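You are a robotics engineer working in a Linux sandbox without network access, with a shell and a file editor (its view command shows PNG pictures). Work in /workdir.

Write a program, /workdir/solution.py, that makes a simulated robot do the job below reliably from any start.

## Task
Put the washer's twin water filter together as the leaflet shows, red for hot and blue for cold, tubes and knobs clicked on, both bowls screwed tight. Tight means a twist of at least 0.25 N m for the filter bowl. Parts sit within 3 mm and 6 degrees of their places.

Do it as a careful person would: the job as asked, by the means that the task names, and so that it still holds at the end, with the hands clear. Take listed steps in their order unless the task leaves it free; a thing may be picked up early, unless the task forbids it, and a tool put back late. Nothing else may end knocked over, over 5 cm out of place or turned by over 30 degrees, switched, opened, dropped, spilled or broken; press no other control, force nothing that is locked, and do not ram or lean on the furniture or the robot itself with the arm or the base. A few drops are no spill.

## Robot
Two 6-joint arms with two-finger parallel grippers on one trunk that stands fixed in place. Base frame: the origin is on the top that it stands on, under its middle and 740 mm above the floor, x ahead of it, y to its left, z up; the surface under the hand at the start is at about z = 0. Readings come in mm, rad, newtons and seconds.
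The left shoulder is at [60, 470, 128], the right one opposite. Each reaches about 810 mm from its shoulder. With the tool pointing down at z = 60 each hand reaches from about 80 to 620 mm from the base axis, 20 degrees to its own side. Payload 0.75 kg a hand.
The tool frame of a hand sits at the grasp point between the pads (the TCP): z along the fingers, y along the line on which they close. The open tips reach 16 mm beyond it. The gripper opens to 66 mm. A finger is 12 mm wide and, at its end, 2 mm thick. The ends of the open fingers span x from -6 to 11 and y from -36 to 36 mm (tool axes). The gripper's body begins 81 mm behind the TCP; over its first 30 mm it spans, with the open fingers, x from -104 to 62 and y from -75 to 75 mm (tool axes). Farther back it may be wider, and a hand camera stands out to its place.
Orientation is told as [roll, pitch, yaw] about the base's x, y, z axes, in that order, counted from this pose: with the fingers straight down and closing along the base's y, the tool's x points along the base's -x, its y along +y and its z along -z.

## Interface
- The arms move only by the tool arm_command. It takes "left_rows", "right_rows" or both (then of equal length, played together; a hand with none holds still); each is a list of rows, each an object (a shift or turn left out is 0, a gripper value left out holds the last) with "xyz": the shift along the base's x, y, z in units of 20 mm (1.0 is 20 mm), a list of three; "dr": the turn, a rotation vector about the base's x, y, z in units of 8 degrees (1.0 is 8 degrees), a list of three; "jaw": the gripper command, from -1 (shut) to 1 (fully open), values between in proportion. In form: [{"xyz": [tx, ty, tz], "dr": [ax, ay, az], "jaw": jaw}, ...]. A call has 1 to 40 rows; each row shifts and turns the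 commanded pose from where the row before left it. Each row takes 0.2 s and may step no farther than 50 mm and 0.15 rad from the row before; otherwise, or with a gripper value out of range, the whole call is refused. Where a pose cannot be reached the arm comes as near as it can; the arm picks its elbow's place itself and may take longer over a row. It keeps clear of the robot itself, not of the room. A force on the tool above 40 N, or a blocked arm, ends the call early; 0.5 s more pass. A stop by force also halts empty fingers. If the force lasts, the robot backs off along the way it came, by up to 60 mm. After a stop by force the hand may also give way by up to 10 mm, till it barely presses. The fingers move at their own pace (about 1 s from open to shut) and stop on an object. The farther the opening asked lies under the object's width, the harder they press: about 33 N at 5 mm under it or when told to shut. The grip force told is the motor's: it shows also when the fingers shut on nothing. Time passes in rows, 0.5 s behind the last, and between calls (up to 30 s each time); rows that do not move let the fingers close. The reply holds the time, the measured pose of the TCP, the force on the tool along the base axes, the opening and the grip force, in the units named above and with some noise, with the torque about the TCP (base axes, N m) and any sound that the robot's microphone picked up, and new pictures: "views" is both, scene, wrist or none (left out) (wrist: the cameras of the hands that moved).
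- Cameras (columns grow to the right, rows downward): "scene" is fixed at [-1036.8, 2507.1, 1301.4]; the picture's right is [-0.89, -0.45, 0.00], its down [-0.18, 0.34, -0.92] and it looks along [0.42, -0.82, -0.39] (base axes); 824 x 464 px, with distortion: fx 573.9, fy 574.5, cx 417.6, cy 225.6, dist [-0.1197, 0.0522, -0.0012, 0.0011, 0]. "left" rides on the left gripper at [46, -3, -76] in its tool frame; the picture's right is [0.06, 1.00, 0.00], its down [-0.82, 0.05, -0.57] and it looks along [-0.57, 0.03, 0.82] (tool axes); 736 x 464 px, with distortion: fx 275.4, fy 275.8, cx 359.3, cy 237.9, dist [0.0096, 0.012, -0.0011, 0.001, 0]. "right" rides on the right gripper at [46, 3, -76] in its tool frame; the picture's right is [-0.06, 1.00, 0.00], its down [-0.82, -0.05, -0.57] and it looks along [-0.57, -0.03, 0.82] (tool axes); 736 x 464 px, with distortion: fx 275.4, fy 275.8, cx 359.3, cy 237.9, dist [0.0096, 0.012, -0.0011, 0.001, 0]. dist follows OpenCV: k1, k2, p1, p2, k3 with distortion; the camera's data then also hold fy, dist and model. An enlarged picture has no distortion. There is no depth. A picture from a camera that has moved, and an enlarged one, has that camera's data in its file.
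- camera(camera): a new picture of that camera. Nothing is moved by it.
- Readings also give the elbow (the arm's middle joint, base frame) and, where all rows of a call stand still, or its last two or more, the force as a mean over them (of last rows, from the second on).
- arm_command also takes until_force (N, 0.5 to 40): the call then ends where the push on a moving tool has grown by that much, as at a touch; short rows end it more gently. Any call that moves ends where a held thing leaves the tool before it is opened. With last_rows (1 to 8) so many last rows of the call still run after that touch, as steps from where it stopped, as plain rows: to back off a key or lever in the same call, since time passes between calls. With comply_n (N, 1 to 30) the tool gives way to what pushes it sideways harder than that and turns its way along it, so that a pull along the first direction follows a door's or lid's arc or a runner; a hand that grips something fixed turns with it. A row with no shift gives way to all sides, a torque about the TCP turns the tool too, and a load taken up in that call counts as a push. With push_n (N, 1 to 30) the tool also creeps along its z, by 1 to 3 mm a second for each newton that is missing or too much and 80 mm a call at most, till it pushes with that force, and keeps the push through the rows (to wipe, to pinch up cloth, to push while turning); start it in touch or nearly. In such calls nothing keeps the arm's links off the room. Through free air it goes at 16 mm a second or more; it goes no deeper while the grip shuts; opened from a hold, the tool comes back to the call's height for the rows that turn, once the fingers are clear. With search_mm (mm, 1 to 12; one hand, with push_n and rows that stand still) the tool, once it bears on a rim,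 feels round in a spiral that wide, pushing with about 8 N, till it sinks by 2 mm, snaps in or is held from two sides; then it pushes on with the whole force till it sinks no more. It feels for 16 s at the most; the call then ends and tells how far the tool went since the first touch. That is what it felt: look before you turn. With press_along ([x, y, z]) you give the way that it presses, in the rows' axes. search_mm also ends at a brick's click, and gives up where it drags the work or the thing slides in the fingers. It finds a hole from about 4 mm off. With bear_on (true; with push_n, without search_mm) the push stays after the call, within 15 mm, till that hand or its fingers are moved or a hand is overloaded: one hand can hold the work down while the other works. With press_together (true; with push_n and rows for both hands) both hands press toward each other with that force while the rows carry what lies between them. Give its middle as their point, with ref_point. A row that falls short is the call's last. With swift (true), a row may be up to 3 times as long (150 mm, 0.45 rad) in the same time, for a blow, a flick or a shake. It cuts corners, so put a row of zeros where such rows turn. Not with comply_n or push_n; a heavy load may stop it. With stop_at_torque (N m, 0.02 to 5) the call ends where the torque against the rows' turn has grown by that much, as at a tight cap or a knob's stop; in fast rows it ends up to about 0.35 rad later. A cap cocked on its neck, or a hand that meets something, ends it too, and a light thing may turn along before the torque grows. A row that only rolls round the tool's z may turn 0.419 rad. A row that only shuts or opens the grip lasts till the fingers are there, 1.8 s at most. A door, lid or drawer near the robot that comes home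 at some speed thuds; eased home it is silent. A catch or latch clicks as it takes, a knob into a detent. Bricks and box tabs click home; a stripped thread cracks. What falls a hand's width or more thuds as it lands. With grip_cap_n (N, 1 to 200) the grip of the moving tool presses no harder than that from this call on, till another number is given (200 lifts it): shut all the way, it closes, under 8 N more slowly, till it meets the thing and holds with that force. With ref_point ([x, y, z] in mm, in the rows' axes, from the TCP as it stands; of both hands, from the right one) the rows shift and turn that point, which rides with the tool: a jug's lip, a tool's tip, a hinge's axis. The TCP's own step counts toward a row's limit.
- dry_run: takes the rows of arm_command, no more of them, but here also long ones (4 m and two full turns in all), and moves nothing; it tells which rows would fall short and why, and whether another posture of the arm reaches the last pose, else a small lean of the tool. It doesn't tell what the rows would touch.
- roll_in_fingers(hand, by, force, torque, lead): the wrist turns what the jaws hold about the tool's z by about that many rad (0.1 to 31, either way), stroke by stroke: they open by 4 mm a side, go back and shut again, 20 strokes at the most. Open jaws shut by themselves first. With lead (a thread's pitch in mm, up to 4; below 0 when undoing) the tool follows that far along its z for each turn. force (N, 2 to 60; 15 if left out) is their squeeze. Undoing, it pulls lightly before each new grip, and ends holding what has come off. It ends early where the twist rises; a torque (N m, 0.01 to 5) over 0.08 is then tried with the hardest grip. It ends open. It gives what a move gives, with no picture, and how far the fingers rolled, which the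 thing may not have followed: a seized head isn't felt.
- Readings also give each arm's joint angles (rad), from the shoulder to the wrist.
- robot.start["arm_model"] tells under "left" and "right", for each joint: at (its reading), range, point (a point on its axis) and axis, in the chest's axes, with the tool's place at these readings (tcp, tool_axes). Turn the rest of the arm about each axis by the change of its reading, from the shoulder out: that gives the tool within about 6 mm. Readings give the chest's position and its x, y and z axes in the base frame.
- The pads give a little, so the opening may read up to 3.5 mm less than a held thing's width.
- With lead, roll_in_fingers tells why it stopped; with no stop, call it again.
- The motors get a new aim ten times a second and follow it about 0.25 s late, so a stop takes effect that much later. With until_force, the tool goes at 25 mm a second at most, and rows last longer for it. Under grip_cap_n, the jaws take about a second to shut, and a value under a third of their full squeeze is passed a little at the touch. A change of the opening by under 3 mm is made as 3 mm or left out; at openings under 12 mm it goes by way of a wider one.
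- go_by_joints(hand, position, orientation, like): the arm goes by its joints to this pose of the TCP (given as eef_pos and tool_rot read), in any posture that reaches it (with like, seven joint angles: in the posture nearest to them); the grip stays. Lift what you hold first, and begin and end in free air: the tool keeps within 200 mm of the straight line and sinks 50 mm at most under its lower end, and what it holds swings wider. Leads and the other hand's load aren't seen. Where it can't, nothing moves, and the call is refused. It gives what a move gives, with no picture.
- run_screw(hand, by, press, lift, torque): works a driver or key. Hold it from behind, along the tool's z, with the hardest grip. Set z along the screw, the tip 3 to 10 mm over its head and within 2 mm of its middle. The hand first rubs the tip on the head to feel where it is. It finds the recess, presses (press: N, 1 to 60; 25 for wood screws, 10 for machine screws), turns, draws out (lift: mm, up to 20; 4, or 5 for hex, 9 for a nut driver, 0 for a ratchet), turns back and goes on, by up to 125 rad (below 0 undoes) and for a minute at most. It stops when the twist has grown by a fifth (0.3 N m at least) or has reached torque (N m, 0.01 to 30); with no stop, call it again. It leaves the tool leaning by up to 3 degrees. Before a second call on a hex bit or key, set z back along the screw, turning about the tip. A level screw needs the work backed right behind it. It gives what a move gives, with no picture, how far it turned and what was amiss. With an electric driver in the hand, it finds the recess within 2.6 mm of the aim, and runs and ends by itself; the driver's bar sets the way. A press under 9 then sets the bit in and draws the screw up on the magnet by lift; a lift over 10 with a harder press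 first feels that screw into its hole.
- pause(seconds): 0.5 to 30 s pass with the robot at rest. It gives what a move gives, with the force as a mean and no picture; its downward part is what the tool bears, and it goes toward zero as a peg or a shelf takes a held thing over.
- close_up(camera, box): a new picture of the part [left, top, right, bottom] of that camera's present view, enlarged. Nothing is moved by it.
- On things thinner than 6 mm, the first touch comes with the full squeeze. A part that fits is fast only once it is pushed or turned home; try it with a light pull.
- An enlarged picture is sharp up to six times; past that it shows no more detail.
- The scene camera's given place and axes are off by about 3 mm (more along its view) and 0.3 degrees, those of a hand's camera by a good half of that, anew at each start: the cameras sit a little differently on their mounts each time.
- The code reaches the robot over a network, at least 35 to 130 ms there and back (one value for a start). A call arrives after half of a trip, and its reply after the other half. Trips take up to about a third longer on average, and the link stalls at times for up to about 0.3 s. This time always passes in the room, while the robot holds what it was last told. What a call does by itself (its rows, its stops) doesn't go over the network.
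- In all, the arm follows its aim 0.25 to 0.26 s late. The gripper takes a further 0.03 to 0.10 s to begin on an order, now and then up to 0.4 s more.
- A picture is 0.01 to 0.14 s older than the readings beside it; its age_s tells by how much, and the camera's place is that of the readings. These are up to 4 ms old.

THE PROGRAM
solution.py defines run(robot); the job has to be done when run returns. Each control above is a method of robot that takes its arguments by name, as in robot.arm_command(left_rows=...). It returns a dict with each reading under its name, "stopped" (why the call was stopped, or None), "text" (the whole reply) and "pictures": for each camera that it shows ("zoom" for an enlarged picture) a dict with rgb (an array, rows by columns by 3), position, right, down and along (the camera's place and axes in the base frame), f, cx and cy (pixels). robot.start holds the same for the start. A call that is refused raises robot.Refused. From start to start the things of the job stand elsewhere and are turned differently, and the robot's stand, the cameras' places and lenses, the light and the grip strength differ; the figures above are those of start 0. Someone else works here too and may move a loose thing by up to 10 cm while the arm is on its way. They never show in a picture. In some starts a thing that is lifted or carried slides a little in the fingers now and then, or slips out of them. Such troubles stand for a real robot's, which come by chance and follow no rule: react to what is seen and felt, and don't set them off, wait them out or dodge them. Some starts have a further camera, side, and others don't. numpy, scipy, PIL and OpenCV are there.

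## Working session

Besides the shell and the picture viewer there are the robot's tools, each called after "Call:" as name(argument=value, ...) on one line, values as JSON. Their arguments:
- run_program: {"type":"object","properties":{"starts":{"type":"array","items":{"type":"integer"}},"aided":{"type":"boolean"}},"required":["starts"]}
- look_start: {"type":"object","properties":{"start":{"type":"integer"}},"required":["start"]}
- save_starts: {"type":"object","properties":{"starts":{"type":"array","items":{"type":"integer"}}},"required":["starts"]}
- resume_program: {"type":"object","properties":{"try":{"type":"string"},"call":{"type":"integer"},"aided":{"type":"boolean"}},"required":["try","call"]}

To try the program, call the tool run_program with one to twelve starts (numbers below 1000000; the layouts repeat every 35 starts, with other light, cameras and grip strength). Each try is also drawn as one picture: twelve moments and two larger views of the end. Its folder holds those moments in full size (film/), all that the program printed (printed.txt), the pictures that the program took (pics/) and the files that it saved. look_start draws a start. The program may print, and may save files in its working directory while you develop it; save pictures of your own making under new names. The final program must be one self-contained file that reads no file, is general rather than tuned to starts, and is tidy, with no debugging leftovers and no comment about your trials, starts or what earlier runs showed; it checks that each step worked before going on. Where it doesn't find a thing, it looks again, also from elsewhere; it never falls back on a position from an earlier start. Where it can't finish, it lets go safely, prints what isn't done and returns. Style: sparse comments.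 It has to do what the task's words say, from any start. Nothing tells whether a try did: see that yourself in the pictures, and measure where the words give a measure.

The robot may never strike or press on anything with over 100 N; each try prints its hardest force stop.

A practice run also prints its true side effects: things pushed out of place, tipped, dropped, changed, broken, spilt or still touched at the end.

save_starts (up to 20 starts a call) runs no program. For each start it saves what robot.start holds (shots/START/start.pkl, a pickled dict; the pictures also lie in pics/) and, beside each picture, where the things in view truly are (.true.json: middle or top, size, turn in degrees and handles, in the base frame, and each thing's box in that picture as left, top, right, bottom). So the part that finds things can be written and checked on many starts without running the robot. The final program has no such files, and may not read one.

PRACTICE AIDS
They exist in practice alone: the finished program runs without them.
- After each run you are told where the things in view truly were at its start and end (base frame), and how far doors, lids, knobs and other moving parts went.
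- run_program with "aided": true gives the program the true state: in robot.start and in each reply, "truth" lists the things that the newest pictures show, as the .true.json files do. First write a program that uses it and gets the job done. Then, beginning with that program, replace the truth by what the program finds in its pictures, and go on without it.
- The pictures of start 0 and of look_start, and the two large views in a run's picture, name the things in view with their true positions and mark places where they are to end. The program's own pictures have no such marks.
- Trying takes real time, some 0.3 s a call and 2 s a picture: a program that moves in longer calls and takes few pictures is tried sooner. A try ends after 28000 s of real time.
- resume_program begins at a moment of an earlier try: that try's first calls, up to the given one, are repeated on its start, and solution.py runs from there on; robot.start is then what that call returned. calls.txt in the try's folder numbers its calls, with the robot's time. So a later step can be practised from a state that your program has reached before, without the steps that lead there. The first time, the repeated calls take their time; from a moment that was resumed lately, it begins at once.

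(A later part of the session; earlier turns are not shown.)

```bash
cd /workdir && cat src/g_bench.py src/h_plan.py dev/x_head.py dev/x_aid.py dev/vis.py dev/show.py dev/lg.py dev/fake.py
```

```text
# Places to look from, high over the table: heading from the shoulder, reach, the tool's lean and roll.
VIEWS = [(-45, 240, 0, -45), (-60, 240, 0, 0), (-75, 400, 0, -45), (-60, 240, 0, 45), (-30, 240, 0, 45),
         (-15, 240, 0, -45), (15, 320, 15, -90)]
MORE_VIEWS = [(-90, 240, 0, 45), (-100, 300, 0, 0), (-60, 400, 15, 45), (-45, 440, 20, 0), (-25, 420, 20, -45),
              (-10, 400, 15, 45), (0, 200, -15, 0), (-45, 200, -15, 0), (20, 240, 0, 45)]


class Bench(World):
    """The table with the two hands that look at it and move over it."""

    def __init__(self, robot):
        super().__init__()
        self.hands = [Hand(robot, name, k, self.calibration) for k, name in enumerate(("left", "right"))]
        self.stand = TRUNK + [body for hand in self.hands for body in arm_base(hand.arm)]

    def other(self, hand):
        return self.hands[1 - hand.index]

    def other_arm(self, hand):
        return arm_links(self.other(hand).arm, self.other(hand).q)

    @property
    def held(self):
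        return [hand.load for hand in self.hands if hand.load]

    def obstacles(self, without=None):
        return self.stand + self.manifold_bodies() + self.leaflet + [thing.solid for thing in self.parts(without)]

    def space(self, hand, without=None):
        return Space(hand.arm, self.obstacles(without), 66)

    def travel(self, hand, goal):
        q, load = hand.arm.solve(goal, 0.05), hand.load
        space = Space(hand.arm, self.obstacles() + self.other_arm(hand), hand.opening, load and skin(load.solid))
        path = None if q is None else space.route(hand.q, q, 36 if load else 45)
        if path is None:
            raise Trouble("no free way")
        hand.follow(path)

    def park(self, hand):
        goal = frame(DOWN, hand.arm.shoulder + [240, 0, 170])
        if norm(hand.pose[:3, 3] - goal[:3, 3]) > 30:
            self.travel(hand, goal)

    def look(self, hand):
        """A new view, with the hand calibrated on the manifold where that shows; also whether it does."""
        shot = hand.shoot()
        robot = self.stand + self.other_arm(hand) + ([moved(hand.pose, hand.load.solid)] if hand.load else [])
        seen = self.sight_manifold(hand, View(shot, hand.camera, robot))
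        return View(shot, hand.camera, robot), seen

    def sight_manifold(self, hand, view):
        """Calibrates on the manifold. Where it is not as expected, it is sought in the whole picture."""
        def fit_at(pose):
            self.mfit = view.shot.align(manifold_outline, inv(view.camera) @ pose, spread(20, 20, 20, 4, 4, 4),
                                   (12, 9, 6, 4, 3, 2, 2), self.hiding(view), least=0.012)
            return self.mfit

        def observe(fit):
            return self.calibration.observe(hand.index, hand.camera_with, fit)

        if self.found_manifold:
            fit = fit_at(self.manifold)
            if fit.seen < 100 or (fit.support > 0.6 and observe(fit)):
                return fit.seen >= 100
        fitted, self.fitted = self.fitted, []
        fit = fit_at(search_manifold(view))
        self.fitted = fitted
        if fit.support < 0.6 or fit.seen < 150:
            return False
        if not (self.found_manifold and observe(fit)):
            self.calibration.place_manifold(view.camera @ fit.pose)
            self.found_manifold = True
            return observe(fit)
        return True

    def sight(self, view, thing):
        """Measures a loose thing from near by; False if it is not seen there."""
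        thing = thing.block or thing
        prior = thing.leeway(thing.centre, 4, 4, 3, 1.5, 1.5, 4)
        fit = view.shot.lock(thing.outline, [inv(view.camera) @ thing.pose], prior, self.hiding(view, thing))
        self.fit = fit
        if fit.support > 0.4:
            thing.move(view.camera @ fit.pose)
        return fit.support > 0.4

    @staticmethod
    def lookouts(hand, views):
        side = np.sign(hand.arm.shoulder[1])
        for heading, reach, lean, roll in views:
            T = frame(rot(-Y * lean * DEG) @ rot(Z * side * roll * DEG) @ DOWN, (reach, 0, 300))
            yield frame(rot(Z * side * heading * DEG), flat(hand.arm.shoulder)) @ T

    def lookouts_over(self, hand, point):
        """Poses that show the table round a point, with the camera on different sides."""
        reach, space = point - hand.arm.shoulder, self.space(hand)
        for roll in (-70, 0, 70):
            turns = [rot(Z * np.arctan2(reach[1], reach[0])) @ rot(-Y * lean * DEG) @ rot(Z * roll * DEG) @ DOWN
                     for lean in (0, 15, -15, 30, -30, 45)]
            poses = [backed(frame(R, flat(point) + 30 * R[:, 0]), 260) for R in turns]
            yield from [T for T in poses if space.along([T]) > 25][:1]

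    def tour(self, hand, poses):
        """The views from those of the poses that the hand gets to."""
        self.park(self.other(hand))
        taken = []
        for T in poses:
            with contextlib.suppress(Trouble):
                self.travel(hand, T)
                taken.append((hand.angles, self.look(hand)[0]))
        return taken

    def survey(self, views):
        tours = [(hand, self.tour(hand, self.lookouts(hand, views))) for hand in self.hands]
        views = [view._replace(camera=hand.arm.pose(angles + self.calibration.lasting(hand.index)) @ hand.mount)
                 for hand, taken in tours for angles, view in taken]
        self.leaflet = self.leaflet or search_leaflet(views)
        if self.found_manifold:
            self.update(views, self.held)

    def look_over(self, point):
        hand = min(self.hands, key=lambda hand: norm(point - hand.arm.shoulder) - 1000 * bool(hand.load))
        self.update([view for _, view in self.tour(hand, self.lookouts_over(hand, point))], self.held)


# `grip` is the tool's pose in the part's frame, `place` the part's pose on the table or None for its seat.
Plan = namedtuple("Plan", "cost hand thing grip place")
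SPINS = [frame(rot(Z * a)) for a in np.arange(24) * 15 * DEG]


def strain(arm, T):
    """What speaks against a tool pose: a leaning tool, joints near their limits."""
    q = arm.solve(T) if T[2, 2] < -0.45 and abs(T[2, 1]) < 0.52 else None
    if q is None:
        return np.inf
    margin = np.minimum(q - arm.LOW, arm.HIGH - q)
    return 12 * angle(T[:3, 2], -Z) ** 2 + 25 * abs(T[2, 1]) + abs(q[5]) + 30 * np.maximum(0.3 - margin, 0).sum()


def easiest(space, options, poses_of, least, ample=22):
    """The cost and the choice among options (extra cost, tool pose, choice) that leave the least room or more."""
    best = np.inf, None
    ranked = [(extra + strain(space.arm, T), T, choice) for extra, T, choice in options]
    for cost, T, choice in sorted(ranked, key=lambda option: option[0]):
        if cost >= best[0]:
            break
        room = space.along(poses_of(T))
        cost += max(ample - room, 0) ** 2 / 12
        if room > least and cost < best[0]:
            best = cost, choice
    return best


def approach(T):
    return [T, backed(T, 35), backed(T, 75), shifted(T, 45 * Z)]


class Planner:
    """Chooses a hand and a grip that bring a part to its seat, or else to a handier place on the table."""

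    def __init__(self, bench):
        self.bench = bench

    @staticmethod
    def ways_to_hold(kind):
        """Tool poses in the part's frame, all but for a turn about its axis, with the tool's tilt in degrees."""
        for tilt in range(-180, 180, 15):
            sideways = 30 < abs(tilt) < 150
            if kind is SEAL:
                pinches = [(0, side * SEAL_WALL, kind.grip - abs(tilt) / 30) for side in (-1, 1) if abs(tilt) <= 30]
            elif sideways:
                pinches = [(0, 0, 14)] if kind is KNOB else [(0, 0, share * kind.length) for share in (0.5, 0.68)]
            else:
                pinches = [(0, 0, kind.grip if abs(tilt) < 90 else max(kind.length - kind.grip, 12))]
            for pinch in pinches:
                between_pads = PINCH * [kind is not BOWL, 1, 1.35 if sideways and kind is TUBE else 1]
                yield tilt, frame(rot(Y * tilt * DEG) @ DOWN, pinch) @ frame(p=-between_pads)

    def grips(self, hand, thing):
        """For each way to hold the thing that the hand can take: cost, tilt and the grip."""
        space, found = self.bench.space(hand, thing), []
        up = Z @ thing.pose[:3, :3]
        level = frame(rot(Z * np.arctan2(up[1], up[0])))
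        for tilt, hold in self.ways_to_hold(thing.kind):
            grips = [level @ spin @ hold for spin in SPINS]
            cost, grip = easiest(space, [(0, thing.pose @ grip, grip) for grip in grips], approach, 3)
            if grip is not None:
                found.append((cost, tilt, grip))
        return sorted(found, key=lambda option: option[0])

    def at_seat(self, hand, kind, colour, grip, without=None):
        """The cost and the part's pose on the manifold, turned the best way, for fitting it with that grip."""
        lifts = (25, 35) if kind is SEAL else (8, kind.entry + 8 - kind.seat)
        # A seal goes on with the side away from the fingers lowest.
        hook = frame(rot(np.cross(unit(flat(apply(grip, PINCH))), Z) * 12 * DEG * (kind is SEAL)))
        outside = unit([SIDES[colour] * (2 if kind is KNOB else 1), -1, 0])
        options = [(-8 * (seat @ grip)[:3, 0] @ outside, self.bench.manifold @ seat @ grip, seat)
                   for seat in (seat_of(kind, colour) @ spin @ hook for spin in SPINS)]
        return easiest(self.bench.space(hand, without), options, lambda T: [shifted(T, Z * z) for z in lifts], 2, 14)

    def at_spot(self, hand, thing, grip, place):
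        """The same for setting the part down on the table in that pose, or turned about the vertical."""
        spot = frame(p=apply(place, Z * thing.kind.length / 2))
        reach = unit(flat(spot[:3, 3] - hand.arm.shoulder))
        # A lying part is best taken up again with its axis across the line from the shoulder.
        options = [(10 * abs(reach @ pose[:3, 2]), pose @ grip, pose)
                   for pose in (spot @ spin @ inv(spot) @ place for spin in SPINS)]
        return easiest(self.bench.space(hand, thing), options, approach, 5)

    def spots(self, thing, hands):
        """Free places on the table within easy reach of these hands, the best first."""
        points = grid(np.arange(20.0, 500, 20), np.arange(-400.0, 401, 20), [12.0])
        room = np.min([distances(points, obstacle) for obstacle in self.bench.obstacles(thing)], 0) - thing.kind.radius
        cost = np.maximum(80 - room, 0) ** 2 / 60 + np.where(room < 16, np.inf, 0)
        cost += np.linalg.norm(points - thing.centre, axis=1) / 40
        for hand in hands:
            reach = np.linalg.norm((points - hand.arm.shoulder)[:, :2], axis=1)
            cost += (np.maximum(reach - 450, 0) / 18) ** 2 + (np.maximum(300 - reach, 0) / 18) ** 2
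        chosen = []
        for k in np.argsort(cost)[:400]:
            if cost[k] < np.inf and all(norm(flat(points[k]) - other) > 35 for _, other in chosen):
                chosen.append((cost[k], flat(points[k])))
        return chosen[:6]

    def plan(self, thing, colour):
        kind, hands = thing.kind, self.bench.hands
        seat = (self.bench.manifold @ seat_of(kind, colour))[:3, 3]
        fitter = min(hands, key=lambda hand: norm(seat - hand.arm.shoulder))
        grips = {hand: self.grips(hand, thing) for hand in hands}
        plans = [Plan(cost + abs(tilt) + self.at_seat(hand, kind, colour, grip, thing)[0], hand, thing, grip, None)
                 for hand in hands for cost, tilt, grip in grips[hand] if abs(tilt) <= kind.lean]
        upright, lying = frame(), frame(rot(Y * np.pi / 2), (-kind.length / 2, 0, kind.radius))
        for extra, stance in ((45, upright), (120, lying)):
            for hand in hands:
                if min((plan.cost for plan in plans), default=np.inf) < extra or (kind is SEAL and stance is lying):
                    continue
                spots = self.spots(thing, {hand, fitter})
                for cost, _, grip in grips[hand]:
                    for far, spot in spots:
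                        if cost + far + extra < min((plan.cost for plan in plans), default=np.inf):
                            more, place = self.at_spot(hand, thing, grip, shifted(self.rolled(stance, grip), spot))
                            plans.append(Plan(cost + far + extra + more, hand, thing, grip, place))
        return min((plan for plan in plans if plan.cost < np.inf), key=lambda plan: plan.cost, default=None)

    @staticmethod
    def rolled(stance, grip):
        """The stance, turned about the part's axis so that the fingers close level and come from above."""
        level = frame(rot(Z * np.arctan2(grip[0, 1], grip[1, 1])))
        return min((stance @ spin @ level for spin in SPINS[::12]), key=lambda pose: (pose @ grip)[2, 2])


import pickle,sys
np.set_printoptions(precision=2,suppress=True,linewidth=220)
class Log:
    def __init__(s,robot):
        s.r=robot; s.log=[]; s.start=robot.start; s.Refused=robot.Refused; s.truth={}; s.add('start',{},robot.start); s.last=robot.start
    def add(s,n,a,r):
        d={k:v for k,v in r.items() if k!='pictures'}
        d['pictures']={c:{k:v for k,v in p.items() if k!='rgb'} for c,p in r.get('pictures',{}).items()}
        s.log.append((n,a,d))
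    def save(s): pickle.dump(s.log,open('log.pkl','wb'))
    def __getattr__(s,n):
        def f(**a):
            r=getattr(s.r,n)(**a); s.add(n,a,r)
            if 'left_eef_pos' in r: s.last=r
            return r
        return f
def upright(p,yaw=0,pitch=0): return frame(rot(Z*yaw*DEG)@rot(Y*pitch*DEG)@DOWN,p)
KINDS={'seal':SEAL,'tube':TUBE,'cartridge':CARTRIDGE,'bowl':BOWL,'knob':KNOB,'block':BLOCK}
def true_thing(t):
    k=KINDS.get(t['name'].split()[-1]); c=t['name'].split()[0]
    if k is None: return None
    R=rot(Z*t['yaw']*DEG)@rot(X*t['tilt']*DEG)
    return Thing(k,c if c in PAINTS else None,frame(R,np.array(t['centre'])-R[:,2]*k.length/2-Z*(.5 if k in(SEAL,KNOB) else 0)))
def all_truth(start):
    T={}
    for f in sorted(__import__('glob').glob(f'/workdir/shots/{start%35}/pics/*.true.json')):
        for t in __import__('json').load(open(f))['things']: T[t['name'],tuple(t['centre'])]=t
    return list(T.values())
def aided_setup(b): pass
import builtins
TR=None
def P(*a):
    if TR: builtins.print(*a,file=TR,flush=True)
def no(h=None): return '#%d'%(len(RB.log)-1)
def extra(r): return [l for l in r['text'].split('\n') if l and not l.startswith(('left','right','chest','clock','truth','stops so'))]
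def say(h,tag,r=None):
    r=r or RB.last; n=h.name
    P(tag,no(),'t%.0f'%r['clock'],'F',r[n+'_force'],'Tz',r[n+'_wrist_torque'][2],'w',r[n+'_grip_width'],r[n+'_grasp_force'],extra(r) or '')
def truth_of(name,near):
    ts=[t for t in RB.last.get('truth') or [] if t['name'].endswith(name)]
    return min(ts,key=lambda t:norm(np.array(t['centre'])-near)) if ts else None
def tru(name,near):
    t=truth_of(name,near); return '' if t is None else 'T%s/%d'%(np.array(t['centre'],int),t['tilt'])
def rel(name,near):
    """true centre relative to the true manifold"""
    t=truth_of(name,near); m=truth_of('manifold',near)
    if t is None or m is None: return ''
    return 'R%s/%d'%(apply(inv(frame(rot(Z*m['yaw']*DEG),flat(m['centre']))),t['centre']).round(1),t['tilt'])
def trace(cls,name,after=None,before=None):
    f=getattr(cls,name); static=isinstance(cls.__dict__.get(name),staticmethod)
    def g(s,*a,**k):
        if before: before(s,*a)
        try: r=f(*a,**k) if static else f(s,*a,**k)
        except Trouble as e:
            if not getattr(e,'told',0): e.told=1; P('!!',name,no(),e); STAT.append('!'+str(e)[:70]+no())
            raise
        if after: after(s,r,*a)
        return r
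    setattr(cls,name,g)
STAT=[]
def _insp(s,r,h,k,c):
    near=apply(s.bench.manifold,seat_of(k,c)[:3,3]+Z*k.length/2); x=rel(k.name,near)
    P(' inspect',no(),k.name,'%.2f/%d'%(s.bench.fit.support,s.bench.fit.seen),r and '%s/%.0f'%(r.centre,angle(r.axis,Z)/DEG),x)
def _upd(w,r,views,held):
    P(' update',no(),len(views),' '.join('%s%s:%.2f'%(l[0][0],l[2][:2],l[4]) for l in LOG if l[0] in('confirm','intube','extra') and l[4]==l[4]),'missing',[k.name for k,c in w.missing(held)]); LOG.clear()
def _roll(h,r,by,*a):
    if by>0: P('  roll',no(),'%.2f q6 %.2f Tz %.2f F'%(by,h.q[5],h.torque[2]),h.force,'z %.1f'%h.pose[2,3],(r['stopped'] or '')[:40],[l for l in extra(r) if 'heard' in l] or '')
def _take(h,r,*a):
    if 'heard' in r['text']: P('  SOUND',no(),[l for l in extra(r) if 'heard' in l])
def install_traces():
    trace(Bench,'sight',lambda b,r,v,th:P(' sight',no(),th,'%.2f/%d'%(b.fit.support,b.fit.seen),th.centre,tru(th.kind.name,th.centre)))
    trace(Hand,'sight_load',lambda h,r,shot,*a:None if a else P(' load',no(),'%.2f/%d'%(h.lfit.support,h.lfit.seen),h.load.centre,h.load.axis,'w',h.opening))
    trace(Handling,'foot',lambda s,r,h,seat:P('  foot',no(),r,'l %.2f m %.2f/%d chi %.0f'%(h.lfit.support,s.bench.mfit.support,s.bench.mfit.seen,h.calibration.chi),apply(inv(s.bench.manifold)@h.pose,h.load.centre).round(1),rel(h.load.kind.name,apply(h.pose,h.load.centre))))
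    trace(Hand,'press',lambda h,r,*a:say(h,'  press %s z%.1f'%(a[0],h.pose[2,3]),r))
    trace(Hand,'roll',_roll); trace(Hand,'take',_take); trace(Hand,'follow'); trace(Hand,'line'); trace(Bench,'travel')
    trace(World,'update',_upd); trace(Fitting,'inspect',_insp)
    trace(Handling,'pick',before=lambda s,h,th,g:P('PICK',no(),th,h.name,th.centre.round(),'tilt %.0f'%(angle(th.axis,Z)/DEG),'grip %.0f'%(angle(g[:3,2],-Z)/DEG)))
    trace(Handling,'set_down',before=lambda s,h,p:P('SET',no(),p[:3,3].round(),'%.1f'%p[2,2]))
    trace(Job,'attempt',before=lambda s,k,c:(P('==',k.name,c,no(),'t%.0f'%RB.last['clock']),checkpoint(s.bench),STAT.append(k.name[0])))
    trace(Job,'recover',before=lambda s:P('RECOVER',no()))
RESUME=None
def run(robot):
    global RB,TR
    rb=RB=Log(robot); TR=open('trace.txt','w'); install_traces()
    if RESUME:
        s0=pickle.load(open('/workdir/shots/1/start.pkl','rb')); rb.start=dict(robot.start); rb.start['pictures']=s0['pictures']
        L=pickle.load(open(RESUME.rsplit('/',1)[0]+'/log.pkl','rb'))[0][2]; rb.start.setdefault('arm_model',L['arm_model']); rb.start['chest position']=L['chest position']
    job=Job(rb); b=job.bench
    if RESUME: restore(b,RESUME)
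    try: go(job)
    except Trouble as e: print('TROUBLE',e)
    except Exception: P(__import__('traceback').format_exc()); print(__import__('traceback').format_exc()[-400:])
    finally:
        checkpoint(b); rb.save(); pickle.dump(REC,open('rec.pkl','wb')); print('fitted',len(b.fitted),'t%.0f'%rb.last['clock'],' '.join(STAT))

REC=[]
def _wrap_shots():
    os_=Hand.shoot
    def shoot(h):
        s=os_(h); L=RB.log; s.rec=dict(hand=h.name,call=len(L)-1,k=sum(h.name in r['pictures'] for _,_,r in L[bool(RESUME):])-1,args=(h.tone*h.gain,h.mount,h.opening),angles=h.angles,camera=h.camera,tool=h.pose,manifold=h.calibration.manifold(),truth=RB.last.get('truth'),fits=[],load=None if h.load is None else (h.load.kind.name,h.load.colour,h.load.pose)); REC.append(s.rec); return s
    Hand.shoot=shoot
    for name in('lock','align'):
        def mk(f,name=name):
            def g(s,outline_of,pose,prior,*a,**k):
                top=not getattr(s,'busy',0); s.busy=1
                r=f(s,outline_of,pose,prior,*a,**k)
                if top:
                    s.busy=0; th=getattr(outline_of,'__self__',None)
                    if hasattr(s,'rec'): s.rec['fits'].append(dict(how=name,what=(th.kind.name,th.colour) if isinstance(th,Thing) else outline_of.__name__,start=pose[0] if name=='lock' else pose,prior=prior,pose=r.pose,support=r.support,seen=r.seen,solids=[tuple(x) for x in (a[0] if name=='lock' and a else a[1] if len(a)>1 else ())]))
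                return r
            return g
        setattr(Shot,name,mk(getattr(Shot,name)))
if '__file__' in globals() and __file__.endswith('solution.py'): _wrap_shots()

def checkpoint(b): open('ck%d.pkl'%(len(RB.log)-1),'wb').write(pickle.dumps(_plain(b)))
def _plain(b):
    th=lambda t:None if t is None else (t.kind.name,t.colour,t.pose,b.loose.index(t.block) if t.block else None)
    return dict(state=b.calibration.state,cover=b.calibration.cover,loose=[th(t) for t in b.loose],fitted=[(k.name,c) for k,c in b.fitted],leaflet=[tuple(x) for x in b.leaflet],
      hands=[dict(tone=h.tone,way=h.way,lead=h.lead,mount=h.mount,load=th(h.load)) for h in b.hands])
def restore(b,f):
    d=pickle.load(open(f,'rb')); th=lambda t:None if t is None else Thing(KINDS[t[0]],t[1],t[2])
    b.calibration.state,b.calibration.cover=d['state'],d['cover']; b.loose=[th(t) for t in d['loose']]; b.fitted=[(KINDS[k],c) for k,c in d['fitted']]; b.leaflet=[Box(*x) for x in d['leaflet']]; b.found_manifold=True
    for t,x in zip(b.loose,d['loose']):
        if x[3] is not None: t.block=b.loose[x[3]]
    for h,x in zip(b.hands,d['hands']): h.tone,h.way,h.lead,h.mount,h.load=x['tone'],x['way'],x['lead'],x['mount'],th(x['load'])
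import sys,glob,json,pickle,os
sys.path.insert(0,'/workdir/dev')
from mont import mont
_src=''.join(open(f).read() for f in sorted(glob.glob('/workdir/src/[a-z]_*.py')))
exec(compile(_src,'/workdir/built.py','exec'),globals()); open('/workdir/built.py','w').write(_src)
np.set_printoptions(precision=2,suppress=True,linewidth=220)
def load(f):
    f=f.replace('.png','').replace('.json','')
    p=json.load(open(f+'.json')); p={k:(np.array(v) if isinstance(v,list) else v) for k,v in p.items()}
    p['rgb']=cv2.imread(f+'.png')[...,::-1].copy(); p['name']=f; return p
def campose(p): return frame(squared(np.c_[p['right'],p['down'],p['along']]),p['position'])
def toolpose(r,h):
    a=r[h+'_tool_rot']; return frame(rot(Z*a[2])@rot(Y*a[1])@rot(X*a[0])@DOWN,r[h+'_eef_pos'])
def overlay(shot,items,sc=1,mask=True,tone=140):
    im=np.clip(shot.image*np.array([1,.92,.72])*tone,0,255).astype(np.uint8)[...,::-1]
    im=cv2.resize(im,None,fx=sc,fy=sc,interpolation=cv2.INTER_CUBIC)
    if mask:
        cs,_=cv2.findContours(cv2.resize(shot.free,None,fx=sc,fy=sc,interpolation=cv2.INTER_NEAREST),cv2.RETR_LIST,cv2.CHAIN_APPROX_SIMPLE); cv2.drawContours(im,cs,-1,(255,0,255),1)
    for it in items:
        f,pose=it[:2]; e=shot.edges(f,pose,2,it[2] if len(it)>2 else (),it[3] if len(it)>3 else .02)
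        if e is None: continue
        u=shot.project(apply(pose,e[0])); miss=np.abs(((u-e[2])*e[1]).sum(1))
        for p,s,m in zip(u,e[3],miss): cv2.circle(im,tuple(np.round(((p+.5)*sc-.5)*16).astype(int).tolist()),14,(0,255,0) if s>.5 and m<1.2 else (0,0,255),-1,cv2.LINE_AA,4)
    return im
def runshots(d):
    """(hand, reply, picture) for every hand picture of a logged run"""
    L=pickle.load(open(d+'/log.pkl','rb')); files={h:sorted(glob.glob(f'{d}/pics/*_{h}.png')) for h in('left','right')}; k={'left':0,'right':0}; last=None
    for n,a,r in L:
        if 'left_eef_pos' in r: last=r
        for h in r['pictures']:
            if h in k: yield h,last,files[h][k[h]]; k[h]+=1
KINDS={k.name:k for k in(SEAL,TUBE,CARTRIDGE,BOWL,KNOB,BLOCK)}
def recs(d):
    d=d if d.startswith('/') else glob.glob('/workdir/runs/'+d)[0]; R=pickle.load(open(d+'/rec.pkl','rb')); files={h:sorted(glob.glob(f'{d}/pics/*_{h}.png')) for h in('left','right')}
    for r in R: r['file']=files[r['hand']][r['k']]; r['run']=os.path.basename(d)
    return R
def reshot(r):
    s=Shot(load(r['file']),*r['args'][1:]); s.image/=np.float32(r['args'][0]); return s
def outl(f): return Thing(KINDS[f['what'][0]],f['what'][1],frame()).outline if isinstance(f['what'],tuple) else globals().get(f['what'])
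def drawrec(r,sc=1,box=None):
    im=overlay(reshot(r),[(outl(f),f['pose'],[Solid(*x) for x in f['solids']]) for f in r['fits'] if outl(f)],sc,False)
    return im if box is None else im[int(box[1]*sc):int(box[3]*sc),int(box[0]*sc):int(box[2]*sc)]
_a=open('/workdir/dev/x_aid.py').read() if 'def true_thing' in open('/workdir/dev/x_aid.py').read() else ''
exec(_a[_a.index('def true_thing'):_a.index('def aided_setup')])
def truths(R,s=None):
    T={}
    for r in R:
        for t in r['truth'] or []: T[t['name'],tuple(t['centre'])]=t
    if s is not None:
        for t in all_truth(s): T[t['name'],tuple(t['centre'])]=t
    U=[]
    for t in T.values():
        if not any(u['name']==t['name'] and norm(np.subtract(u['centre'],t['centre']))<3 for u in U): U.append(t)
    return U
SURVEYS=(38,45,48,53,55,57,59,62,64,68)
from vis import *
# show.py run cols scale box(or -) calls...
R={r['call']:r for r in recs(sys.argv[1])}; box=None if sys.argv[4]=='-' else eval(sys.argv[4])
cs=[min(R,key=lambda k:abs(k-int(c))) for c in sys.argv[5:]]
mont([drawrec(R[c],float(sys.argv[3]),box) for c in cs],'/tmp/m.png',int(sys.argv[2]),labels=['#%d '%c+' '.join('%.2f'%f['support'] for f in R[c]['fits']) for c in cs])
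from vis import *
d=glob.glob('/workdir/runs/'+sys.argv[1])[0]; L=pickle.load(open(d+'/log.pkl','rb')); h=sys.argv[2]; name=sys.argv[5] if len(sys.argv)>5 else None
for i in range(int(sys.argv[3]),min(int(sys.argv[4])+1,len(L))):
    n,a,r=L[i]; rows=a.get(h+'_rows') or []
    if h+'_eef_pos' not in r: continue
    sh=np.sum([x.get('xyz',[0,0,0]) for x in rows],0)*20 if rows else ''
    print(i,len(rows),sh if len(rows)==0 else sh.round(1),{k:v for k,v in a.items() if 'rows' not in k and k!='press_along'} or '',[round(x['jaw'],2) for x in rows if 'jaw' in x] or '','p',r[h+'_eef_pos'],'q',np.array(r[h+'_joint angles'])[[0,1,3,4,5,6]],'F',r[h+'_force'],'w',r[h+'_grip_width'],(r['stopped'] or '')[:60],[(list(map(int,t['centre'])),t['tilt']) for t in r.get('truth') or [] if name in t['name']] if name and r['pictures'] else '')
from vis import *
import vis,time
class R0:
    def __init__(s,n): s.start=pickle.load(open(f'/workdir/shots/{n}/start.pkl','rb'))
def bench(n):
    b=Bench(R0(n)); tr=truths([],n); t=[t for t in tr if 'manifold' in t['name']][0]
    b.loose=[x for x in map(true_thing,tr) if x]; b.calibration.place_manifold(frame(rot(Z*t['yaw']*DEG),flat(t['centre']))); b.found_manifold=True
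    for t in tr:
        if t['name']=='leaflet': b.leaflet=[Box(frame(rot(Z*t['yaw']*DEG),flat(t['centre']))@frame(p=(0,-96.5,0))@LEAFLET_FACE@frame(p=(0,145,153)),np.array([216,150,158]))]
    return b
if __name__=='__main__':
  for n in map(int,sys.argv[1:]):
    b=bench(n); P=Planner(b); t0=time.time(); o=[]
    for k,c in STEPS:
            s=k.name[0]+':'
            for it in range(4):
                ts=[t for t in b.loose if t.kind is k and t.colour in(None,c)]
                if not ts: s+='?'; break
                seat=(b.manifold@seat_of(k,c))[:3,3]; oth=(b.manifold@seat_of(k,'blue'))[:3,3]
                th=min(ts,key=lambda t:norm(t.centre-seat)-norm(t.centre-oth)); p=P.plan(th,c)
                if p is None: s+='NONE'; break
                s+='%s%d%s(%d)'%(p.hand.name[0].upper(),round(angle(p.grip[:3,2],-Z)/DEG),'' if p.place is None else '>' if p.place[2,2]>.9 else '_',p.cost)
                if p.place is None: b.loose.remove(th); break
                th.pose=p.place
            b.fitted.append((k,c)); o.append(s)
    print(n,' '.join(o),'%.0fs'%(time.time()-t0),flush=True)
```

View /workdir/start0/pics/000_scene.png

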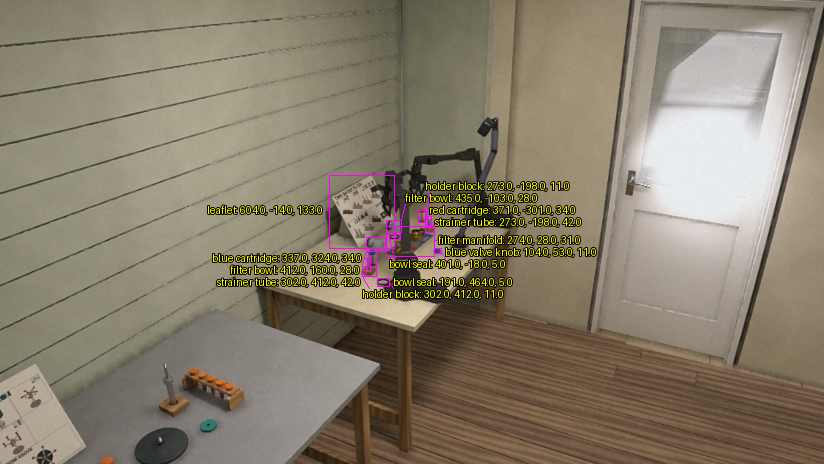

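View /workdir/start0/pics/000_right.png

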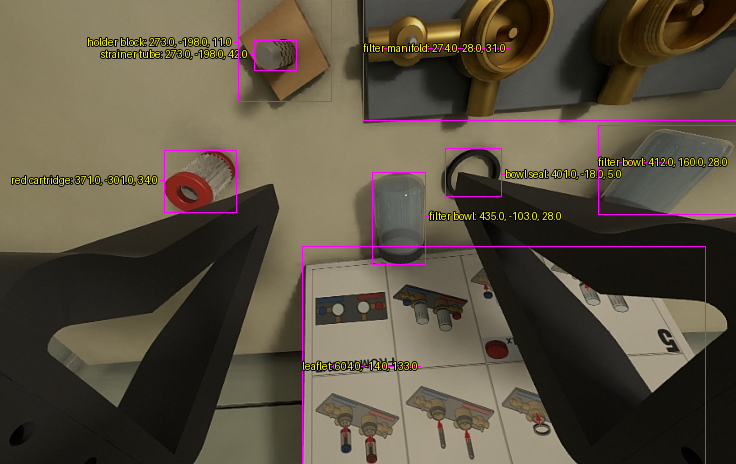

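```bash
cd /workdir && mkdir -p backup && cp -r src backup/src_023 && cat runs/023_start39/trace.txt | cut -c1-220
```

```text
 update #37 14 itu:0.77 itu:0.81 missing []
== seal red #37 t65
PICK #37 seal left [445. 160.   4.] tilt 0 grip 0
 update #40 1 cse:0.83 missing []
 sight #40 seal 0.83/174 [446.71 162.49   4.1 ] T[439 166   5]/0
 sight #42 seal 0.86/159 [446.76 161.87   4.36] T[439 166   5]/0
 load #48 1.00/96 [ 3.64 26.13 14.62] [ 0.01  0.   -1.  ] w 4.5
  foot #50 [ -1.79  -1.63 150.66] l 0.77 m 0.85/351 chi 8 [-57.1  -1.3 155.1] R[-57.  -2. 155.]/11
  foot #52 [-0.74  1.18 79.86] l 0.76 m 0.95/268 chi 3 [-59.9  -0.2  84.3] R[-60.  -1.  84.]/12
  foot #54 [-0.2   0.69 69.67] l 0.75 m 0.95/255 chi 3 [-62.3   2.3  74.1] R[-63.   2.  74.]/12
 inspect #62 seal 0.81/105 [-57.5   -0.38  45.12]/7 R[-57.  -1.  45.]/0
== seal blue #62 t113
PICK #62 seal right [ 196. -223.    5.] tilt 0 grip 0
 update #65 1 cse:0.72 missing []
 sight #65 seal 0.75/178 [ 195.65 -223.85    6.61] T[ 193 -219    5]/0
 sight #67 seal 0.80/158 [ 195.61 -223.74    6.74] T[ 193 -219    5]/0
 load #73 1.00/96 [  4.01 -26.04  15.32] [ 0.01  0.   -1.  ] w 3.9
  foot #75 [  2.5    4.08 138.97] l 0.75 m 0.86/226 chi 11 [ 54.5   3.2 143.4] R[ 55.   3. 143.]/11
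  foot #77 [-0.96 -1.57 77.76] l 0.63 m 0.77/204 chi 2 [60.2 -0.2 82.2] R[60. -1. 82.]/12
  foot #79 [ 0.23 -1.06 68.48] l 0.59 m 0.79/196 chi 3 [62.   3.6 72.9] R[62.  3. 72.]/11
 inspect #87 seal 0.71/129 [57.17 -0.3  55.84]/5 R[58.  0. 56.]/11
== tube red #87 t150
PICK #87 tube left [410. 400.  42.] tilt 0 grip 0
 update #90 1 cbl:0.99 missing []
 sight #90 tube 1.00/102 [412.46 401.16  41.77] T[404 403  42]/0
 sight #92 tube 1.00/100 [413.13 400.65  41.5 ] T[404 403  42]/0
 load #97 1.00/88 [ 0.6  -0.04 15.9 ] [ 0.    0.01 -1.  ] w 14.3
  foot #99 [  0.19  -4.54 143.39] l 0.99 m 0.86/377 chi 1 [-53.2   0.6 185.4] R[-54.  -1. 186.]/0
  foot #101 [ 1.17  5.33 74.52] l 0.99 m 0.92/261 chi 1 [-63.1   0.8 116.5] R[-64.   0. 117.]/1
  foot #103 [-1.58  0.31 60.53] l 0.99 m 0.95/233 chi 2 [-58.5  -1.4 102.5] R[-59.  -2. 103.]/1
  foot #105 [-0.29 -0.44 59.62] l 0.98 m 0.96/230 chi 1 [-57.8  -0.3 101.6] R[-58.  -1. 102.]/1
  press 12 z94.6 #107 t196 F [-2.4, -2.5, 9.7] Tz -0.04 w 14.3 32.8 ['the left tool went since the first touch: [2.6, -2.2, -3.4]']
  foot #108 [ 0.21  0.27 40.9 ] l 0.98 m 0.89/203 chi 2 [-55.4   2.8  82.7] R[-56.   2.  83.]/4
  press 20 z93.4 #109 t199 F [-5.3, 0.7, 20.4] Tz 0.03 w 14.3 33.2 
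  foot #110 [-0.11  0.43 41.2 ] l 0.98 m 0.89/205 chi 2 [-55.2   3.1  83. ] R[-56.   3.  83.]/6
  press 30 z77.6 #111 t202 F [-6.3, 2.1, 35.5] Tz -0.01 w 14.3 32.9 
  foot #112 [-0.61  0.92 32.9 ] l 0.86 m 0.86/186 chi 3 [-55.3   2.7  74.6] R[-56.   2.  83.]/5
 inspect #117 tube 0.33/72 [-58.53  -0.07  82.5 ]/0 R[-58.   0.  83.]/0
== tube blue #117 t209
PICK #117 tube right [ 323. -244.   42.] tilt 0 grip 0
 update #120 1 cbl:0.96 ckn:0.92 cbo:0.75 cbo:0.66 missing []
 sight #120 tube 0.96/103 [ 324.93 -244.62   41.31] T[ 322 -241   42]/0
 sight #122 tube 0.76/99 [ 325.24 -245.45   41.27] T[ 322 -241   42]/0
 sight #124 tube 0.77/99 [ 325.26 -244.77   41.54] T[ 322 -241   42]/0
 load #129 1.00/86 [ 1.08 -0.04 16.4 ] [-0.02  0.01 -1.  ] w 14.6
  foot #131 [  2.87   1.18 142.21] l 0.99 m 0.90/377 chi 5 [ 56.4   2.8 184.2] R[ 57.   2. 185.]/1
  foot #133 [-0.17 -2.51 65.67] l 0.91 m 0.87/258 chi 1 [ 59.8   0.2 107.7] R[ 60.   0. 108.]/1
  foot #135 [-0.16  0.35 65.19] l 0.93 m 0.87/262 chi 1 [ 58.1  -0.2 107.2] R[ 58.  -1. 107.]/1
  foot #137 [ 0.74 -0.71 61.25] l 0.92 m 0.85/255 chi 1 [ 58.9   0.3 103.2] R[ 59.   0. 103.]/1
  SOUND #139 ['heard: snap']
  press 12 z98.0 #139 t245 F [1.1, 1.1, 1.8] Tz 0.03 w 14.3 33.2 ['the right tool went since the first touch: [0.7, 0.1, -2.1]', 'heard: snap', 'stopped in row 10 (right hand): it sank and bears again, or is held from tw
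  foot #140 [ 0.24  0.17 40.  ] l 0.89 m 0.85/219 chi 1 [57.5  0.6 82. ] R[58.  0. 82.]/0
 inspect #145 tube 0.42/70 [58.44 -0.06 81.58]/0 R[58.  0. 82.]/0
== cartridge red #145 t251
PICK #145 red cartridge right [  97. -232.   34.] tilt 0 grip 30
 update #147 1 ckn:0.97 cca:0.78 missing []
 sight #147 red cartridge 0.80/142 [  98.93 -231.57   32.34] T[  95 -229   34]/0
 sight #149 red cartridge 0.80/106 [  99.14 -229.88   33.6 ] T[  95 -229   34]/0
 load #154 0.79/67 [-10.58   0.23  25.21] [ 0.52 -0.01 -0.85] w 36.1
  foot #156 [  1.24   2.86 124.16] l 0.74 m 0.86/302 chi 7 [-61.7   2.4 158.1] R[-65.   0. 161.]/7
  foot #158 [  0.46  -3.36 126.01] l 0.73 m 0.87/325 chi 4 [-55.2   0.3 160. ] R[-58.  -2. 162.]/6
  foot #160 [ -0.93  -0.08 127.97] l 0.74 m 0.88/325 chi 4 [-58.   -0.9 162. ] R[-60.  -3. 164.]/7
!! foot #163 the red cartridge has slipped
RECOVER #163
 update #171 3 cbl:0.92 cbl:1.00 ckn:0.88 cca:0.52 cbo:0.81 missing []
== cartridge red #171 t298
!! foot #173 the red cartridge has slipped
RECOVER #173
 update #180 3 cbl:0.93 ckn:0.94 cbo:0.79 missing []
== cartridge red #180 t323
!! foot #182 the red cartridge has slipped
RECOVER #182
 update #189 3 cbl:0.92 ckn:0.94 cbo:0.77 cbo:0.89 missing []
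== cartridge red #189 t347
!! foot #192 the red cartridge has slipped
RECOVER #192
 update #199 3 cbl:0.93 cbl:1.00 ckn:0.59 cca:0.53 missing []
== cartridge red #199 t368
!! foot #202 the red cartridge has slipped
RECOVER #202
 update #209 3 cbl:0.96 cbl:1.00 ckn:0.61 cca:0.57 missing []
== cartridge red #209 t388
!! foot #212 the red cartridge has slipped
RECOVER #212
 update #219 3 cbl:0.92 cbl:1.00 ckn:0.66 cca:0.59 missing []
!! follow #220 stopped in row 23 (right hand): the arm was blocked; the commanded pose is now the measured one
```

```bash
cd /workdir && grep -v "roll" runs/023_start36/trace.txt | cut -c1-200 | head -150
```

```text
 update #37 14 itu:0.74 itu:0.88 missing []
== seal red #37 t65
PICK #37 seal left [214. 389.   5.] tilt 0 grip 0
 update #40 1 cbl:0.89 ckn:0.97 cca:0.70 cse:0.87 missing []
 sight #40 seal 0.87/178 [215.02 389.7    6.01] T[205 392   5]/0
 sight #42 seal 0.84/156 [216.03 389.73   5.97] T[205 392   5]/0
 load #48 1.00/102 [  3.53 -26.12  15.77] [ 0.01 -0.01 -1.  ] w 4.2
  foot #50 [  2.97  -0.38 142.46] l 0.84 m 0.89/221 chi 1 [-57.    2.1 146.8] R[-58.   2. 147.]/12
  foot #52 [-0.66  1.69 81.1 ] l 0.89 m 0.85/160 chi 2 [-59.3  -1.5  85.5] R[-60.1  -1.9  85. ]/12
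  foot #54 [-0.54 -0.82 68.13] l 0.82 m 0.85/145 chi 2 [-55.1  -4.5  72.5] R[-55.2  -5.1  72. ]/11
 inspect #62 seal 0.74/148 [-58.01   0.72  60.64]/6 R[-58.   0.  60.]/8
== seal blue #62 t117
PICK #62 seal right [ 512. -314.    4.] tilt 0 grip 0
 update #65 1 cse:0.82 missing []
 sight #65 seal 0.83/175 [ 513.79 -311.21    4.33] T[ 517 -305    5]/0
 sight #67 seal 0.85/155 [ 513.94 -311.47    3.78] T[ 517 -305    5]/0
 load #73 0.98/96 [ 3.44 26.18 13.77] [ 0.01  0.   -1.  ] w 4.2
  foot #75 [  3.23   0.93 150.33] l 0.72 m 0.87/256 chi 3 [ 56.5   2.5 154.7] R[ 56.1   3.  155. ]/12
  foot #77 [-0.74 -1.35 82.16] l 0.72 m 0.80/179 chi 3 [58.8 -1.5 86.6] R[58. -1. 86.]/12
  foot #79 [-0.29 -1.21 67.84] l 0.79 m 0.86/175 chi 3 [56.3 -3.7 72.2] R[55.9 -3.  72. ]/12
 inspect #87 seal 0.56/134 [56.59  1.09 56.53]/4 R[57.1  1.  61. ]/10
== tube red #87 t154
PICK #87 tube left [270. 275.  41.] tilt 0 grip 0
 update #90 1 cbl:0.99 ckn:1.00 cca:0.78 cbo:0.85 missing []
 sight #90 tube 0.99/102 [270.07 275.52  41.63] T[261 280  42]/0
 sight #92 tube 0.97/100 [269.26 275.57  41.02] T[261 280  42]/0
 load #97 0.95/87 [ 1.07  0.02 16.56] [-0. -0. -1.] w 14.4
  foot #99 [  0.14  -0.89 144.42] l 0.95 m 0.84/408 chi 2 [-56.7   0.2 186.4] R[-57.  -0. 187.]/0
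  foot #101 [-0.76  0.63 74.97] l 0.96 m 0.85/288 chi 1 [-58.5  -0.8 117. ] R[-59.1  -0.9 117. ]/0
  foot #103 [-0.24 -0.67 58.73] l 0.93 m 0.87/262 chi 0 [-57.5  -0.4 100.7] R[-58.1  -1.  101. ]/1
  press 12 z95.7 #105 t198 F [2.2, -1.3, 11.2] Tz -0.01 w 14.4 32.9 ['the left tool went since the first touch: [2.8, -2.5, -3.5]']
  foot #106 [-0.48  0.08 41.21] l 0.95 m 0.84/234 chi 2 [-55.5   2.6  83. ] R[-56.   2.  83.]/5
  press 20 z93.8 #107 t202 F [1.2, 2.9, 19.6] Tz 0.01 w 14.4 33.5 
  foot #108 [-0.51  0.09 41.34] l 0.96 m 0.85/236 chi 1 [-55.1   2.3  83.1] R[-56.   2.  83.]/5
  press 30 z77.2 #109 t205 F [1.8, 4.3, 33.2] Tz 0.02 w 14.4 33.1 
  SOUND #110 ['heard: snap']
  foot #110 [-0.13  0.14 20.37] l 0.57 m 0.83/193 chi 2 [-56.1   1.9  62.3] R[-58.   0.  82.]/0
 inspect #115 tube 0.30/72 None R[-58.1   0.   82. ]/0
== tube blue #115 t216
PICK #115 tube right [ 424. -192.   42.] tilt 0 grip 0
 update #118 1 cbl:0.92 cbo:0.81 missing []
 sight #118 tube 0.97/101 [ 425.23 -188.66   40.39] T[ 426 -184   42]/0
 sight #120 tube 0.88/100 [ 425.86 -188.27   41.  ] T[ 426 -184   42]/0
 load #125 0.97/88 [ 0.7 -0.  17.1] [-0.   -0.01 -1.  ] w 14.4
  foot #127 [  3.09  -1.56 150.43] l 0.96 m 0.86/389 chi 10 [ 59.2   3.1 192.4] R[ 61.2   1.8 192. ]/0
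  foot #129 [ 0.89 -1.15 75.1 ] l 0.96 m 0.82/266 chi 3 [ 59.1   0.8 117.1] R[ 60.1  -0.1 117. ]/1
  foot #131 [-0.35 -1.09 58.52] l 0.95 m 0.82/235 chi 1 [ 59.1  -0.4 100.5] R[ 60.   -1.1 101. ]/1
  SOUND #133 ['heard: snap']
  press 12 z99.0 #133 t244 F [0.3, 1.1, 1.1] Tz 0.0 w 14.4 32.4 ['the right tool went since the first touch: [0.2, -0.3, -1.2]', 'heard: snap', 'stopped in row 10 (right hand): it sank and bears again
  foot #134 [ 0.11  0.35 40.06] l 0.87 m 0.81/213 chi 2 [57.1  0.5 82.1] R[58.1 -0.  82. ]/0
 inspect #139 tube 0.43/70 [58.18 -0.14 81.82]/0 R[58.1 -0.  82. ]/0
== cartridge red #139 t250
PICK #139 red cartridge right [ 252. -242.   34.] tilt 1 grip 15
 update #141 1 cbl:0.97 cca:0.94 cbo:0.65 missing []
 sight #141 red cartridge 0.91/88 [ 253.38 -242.44   31.76] T[ 254 -238   34]/0
 sight #143 red cartridge 0.84/88 [ 253.25 -242.54   32.28] T[ 254 -238   34]/0
 load #148 0.78/86 [-7.8   0.58 28.65] [ 0.31 -0.02 -0.95] w 37.2
!! travel #148 no free way
RECOVER #148
 update #156 3 cbl:0.97 ckn:0.95 cbo:0.77 missing []
== cartridge red #156 t278
!! travel #156 no free way
RECOVER #156
 update #163 3 cbl:0.96 ckn:1.00 cbo:0.75 missing []
== cartridge red #163 t293
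!! travel #163 no free way
RECOVER #163
 update #170 3 cbl:0.95 ckn:0.89 cbo:0.74 missing []
== cartridge red #170 t308
!! travel #170 no free way
RECOVER #170
 update #177 3 cbl:0.97 ckn:0.92 cbo:0.76 missing []
== cartridge red #177 t323
!! travel #177 no free way
RECOVER #177
 update #184 3 cbl:0.99 ckn:1.00 cbo:0.74 missing []
== cartridge red #184 t338
  foot #186 [ -0.78  -0.72 137.58] l 0.78 m 0.85/473 chi 4 [-58.1  -0.1 171.6] R[-59.2  -1.9 174. ]/3
  foot #188 [ -0.08  -2.95 125.88] l 0.77 m 0.84/486 chi 4 [-55.5  -0.1 159.9] R[-57.2  -2.  162. ]/2
  foot #190 [ -1.71   0.03 127.03] l 0.75 m 0.83/486 chi 5 [-58.1  -1.7 161. ] R[-59.2  -2.9 163. ]/3
  foot #192 [  0.34  -1.07 126.27] l 0.76 m 0.83/492 chi 4 [-57.1   0.  160.3] R[-58.2  -2.  163. ]/3
  foot #195 [ 0.18  0.12 68.69] l 0.74 m 0.78/471 chi 2 [-57.6   0.7 102.7] R[-57.1  -0.  104. ]/1
  foot #197 [ 0.55 -0.5  67.58] l 0.73 m 0.78/464 chi 2 [-57.4   0.4 101.6] R[-57.1  -0.  103. ]/0
  press 3 z101.9 #200 t364 F [0.6, 3.6, 3.1] Tz 0.03 w 37.2 16.7 
 inspect #205 cartridge 1.00/74 [-57.71   0.06  72.83]/1 R[-57.1  -0.   74. ]/0
== cartridge blue #205 t370
PICK #205 blue cartridge left [392. 191.  33.] tilt 1 grip 15
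 update #208 1 ckn:0.72 cca:0.70 missing []
 sight #208 blue cartridge 0.70/88 [390.   192.62  32.83] T[384 197  34]/0
 sight #210 blue cartridge 0.73/88 [390.6  193.41  32.53] T[384 197  34]/0
 sight #212 blue cartridge 0.75/88 [390.09 192.79  32.65] T[384 197  34]/0
 load #217 0.72/102 [-4.79  0.35 30.45] [ 0.24 -0.01 -0.97] w 36.6
  foot #219 [  4.99  -1.7  143.32] l 0.62 m 0.80/324 chi 3 [ 61.    4.3 177.3] R[ 62.3   3.7 180. ]/3
  foot #221 [  0.1    1.87 126.85] l 0.52 m 0.80/315 chi 1 [ 56.3   0.3 160.8] R[ 57.1   0.  163. ]/0
  foot #223 [ -0.21   1.24 128.27] l 0.58 m 0.82/314 chi 2 [ 56.8  -0.1 162.3] R[ 57.1   0.  164. ]/0
  foot #225 [ -0.21   1.06 128.51] l 0.56 m 0.81/315 chi 1 [ 56.9  -0.1 162.5] R[ 58.1  -0.  165. ]/0
  foot #228 [ 0.04  1.08 66.11] l 0.59 m 0.85/284 chi 2 [ 56.8   0.  100.1] R[ 57.  -1. 103.]/1
  press 3 z115.7 #231 t412 F [1.9, -2.3, 10.9] Tz -0.07 w 36.3 14.7 
 inspect #236 cartridge 0.94/88 [58.29 -0.07 87.38]/0 R[59.1 -0.1 89. ]/1
== bowl red #236 t417
PICK #236 bowl left [428. 352.  28.] tilt 90 grip 45
 update #238 1 cbl:0.72 ckn:0.88 cbo:0.83 cbo:0.87 missing []
 sight #238 bowl 0.88/184 [422.52 353.2   27.08] T[416 361  28]/90
 sight #240 bowl 0.18/179 [422.52 353.2   27.08] T[474 318  28]/90
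!! pick #240 the bowl is not where it was
RECOVER #240
 update #249 3 cbl:1.00 ckn:1.00 cbo:0.68 cbo:0.12 missing []
== bowl red #249 t441
PICK #249 bowl left [480. 313.  28.] tilt 90 grip 60
 update #251 1 ckn:0.99 cbo:0.90 missing []
 sight #251 bowl 0.92/183 [482.29 312.87  29.87] T[474 318  28]/90
 sight #253 bowl 0.82/184 [482.31 313.31  30.13] T[474 318  28]/90
 sight #255 bowl 0.84/187 [482.13 313.22  29.35] T[474 318  28]/90
 load #260 0.79/160 [-14.43   0.1   16.71] [ 0.88 -0.   -0.48] w 55.5
SET #260 [480. 360.   0.] 1.0
 load #262 0.74/160 [-14.41   0.06  16.48] [ 0.88 -0.   -0.48] w 55.5
  press 3 z68.1 #264 t472 F [0.8, -0.1, 5.0] Tz 0.06 w 55.5 33.1 
 sight #268 bowl 0.75/188 [479.74 358.1   46.65] T[470 362  46]/0
== bowl red #269 t477
PICK #269 bowl left [480. 358.  47.] tilt 1 grip 0
 update #271 1 ckn:0.82 cbo:0.72 missing []
 sight #271 bowl 0.72/185 [477.81 356.3   45.58] T[470 362  46]/0
 sight #273 bowl 0.75/184 [477.47 357.29  45.89] T[470 362  46]/0
 load #278 0.71/153 [-0.27  0.15 34.97] [ 0.   -0.01 -1.  ] w 54.9
  foot #280 [  3.61  -0.34 143.52] l 0.50 m 0.87/291 chi 2 [-57.4   3.1 189. ] R[-57.9   3.  190. ]/1
  foot #282 [  0.75  -0.24 114.38] l 0.43 m 0.88/264 chi 1 [-57.8   0.4 159.9] R[-58.   1. 161.]/1
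  foot #284 [-0.03  1.55 67.06] l 0.41 m 0.88/220 chi 1 [-59.4   0.2 112.6] R[-59.1   0.1 113. ]/1
  foot #286 [-0.01  1.53 66.99] l 0.43 m 0.90/219 chi 0 [-59.4   0.2 112.5] R[-59.1   0.1 113. ]/1
  foot #288 [ 0.51  0.98 66.  ] l 0.45 m 0.89/221 chi 0 [-59.    0.8 111.5] R[-59.    1.1 112. ]/1
  foot #290 [ 0.61  0.7  65.68] l 0.46 m 0.90/223 chi 4 [-58.8   1.1 111.2] R[-59.    1.1 112. ]/1
  foot #292 [ 0.71  0.6  65.95] l 0.44 m 0.85/221 chi 3 [-58.8   1.2 111.4] R[-59.    1.1 112. ]/1
  foot #294 [ 0.65  0.51 65.81] l 0.43 m 0.88/221 chi 0 [-58.7   1.1 111.3] R[-59.    1.1 112. ]/1
  press 4 z145.6 #295 t516 F [2.4, -0.8, 5.7] Tz 0.05 w 54.9 32.9 
 inspect #336 bowl 0.67/183 [-58.41   0.24  93.26]/1 R[-58.1   0.   94. ]/0
== bowl blue #336 t592
PICK #336 bowl right [459. -54.  26.] tilt 89 grip 60
 update #339 1 cbo:0.92 missing []
 sight #339 bowl 0.91/185 [456.   -53.35  24.43] T[454 -48  28]/90
 sight #341 bowl 0.91/187 [456.21 -52.77  25.11] T[454 -48  28]/90
 load #346 0.76/160 [-16.11  -0.09  18.36] [ 0.87  0.01 -0.5 ] w 55.8
SET #346 [ 260. -240.    0.] 1.0
 load #348 0.81/160 [-16.12  -0.11  18.33] [ 0.87  0.01 -0.5 ] w 55.8
  press 3 z69.7 #350 t626 F [-2.5, -1.5, 10.9] Tz -0.05 w 55.8 33.0 
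 sight #354 bowl 0.78/184 [ 259.8  -241.05   46.24] T[ 259 -241   46]/0
== bowl blue #355 t631
PICK #355 bowl right [ 260. -241.   46.] tilt 1 grip 0
 update #357 1 cbl:0.95 cbo:0.78 missing []
 sight #357 bowl 0.79/186 [ 258.9  -242.73   45.25] T[ 259 -241   46]/0
 sight #359 bowl 0.70/185 [ 259.55 -242.13   44.91] T[ 259 -241   46]/0
 load #364 0.74/154 [-0.07 -0.11 35.49] [ 0. -0. -1.] w 54.9
```

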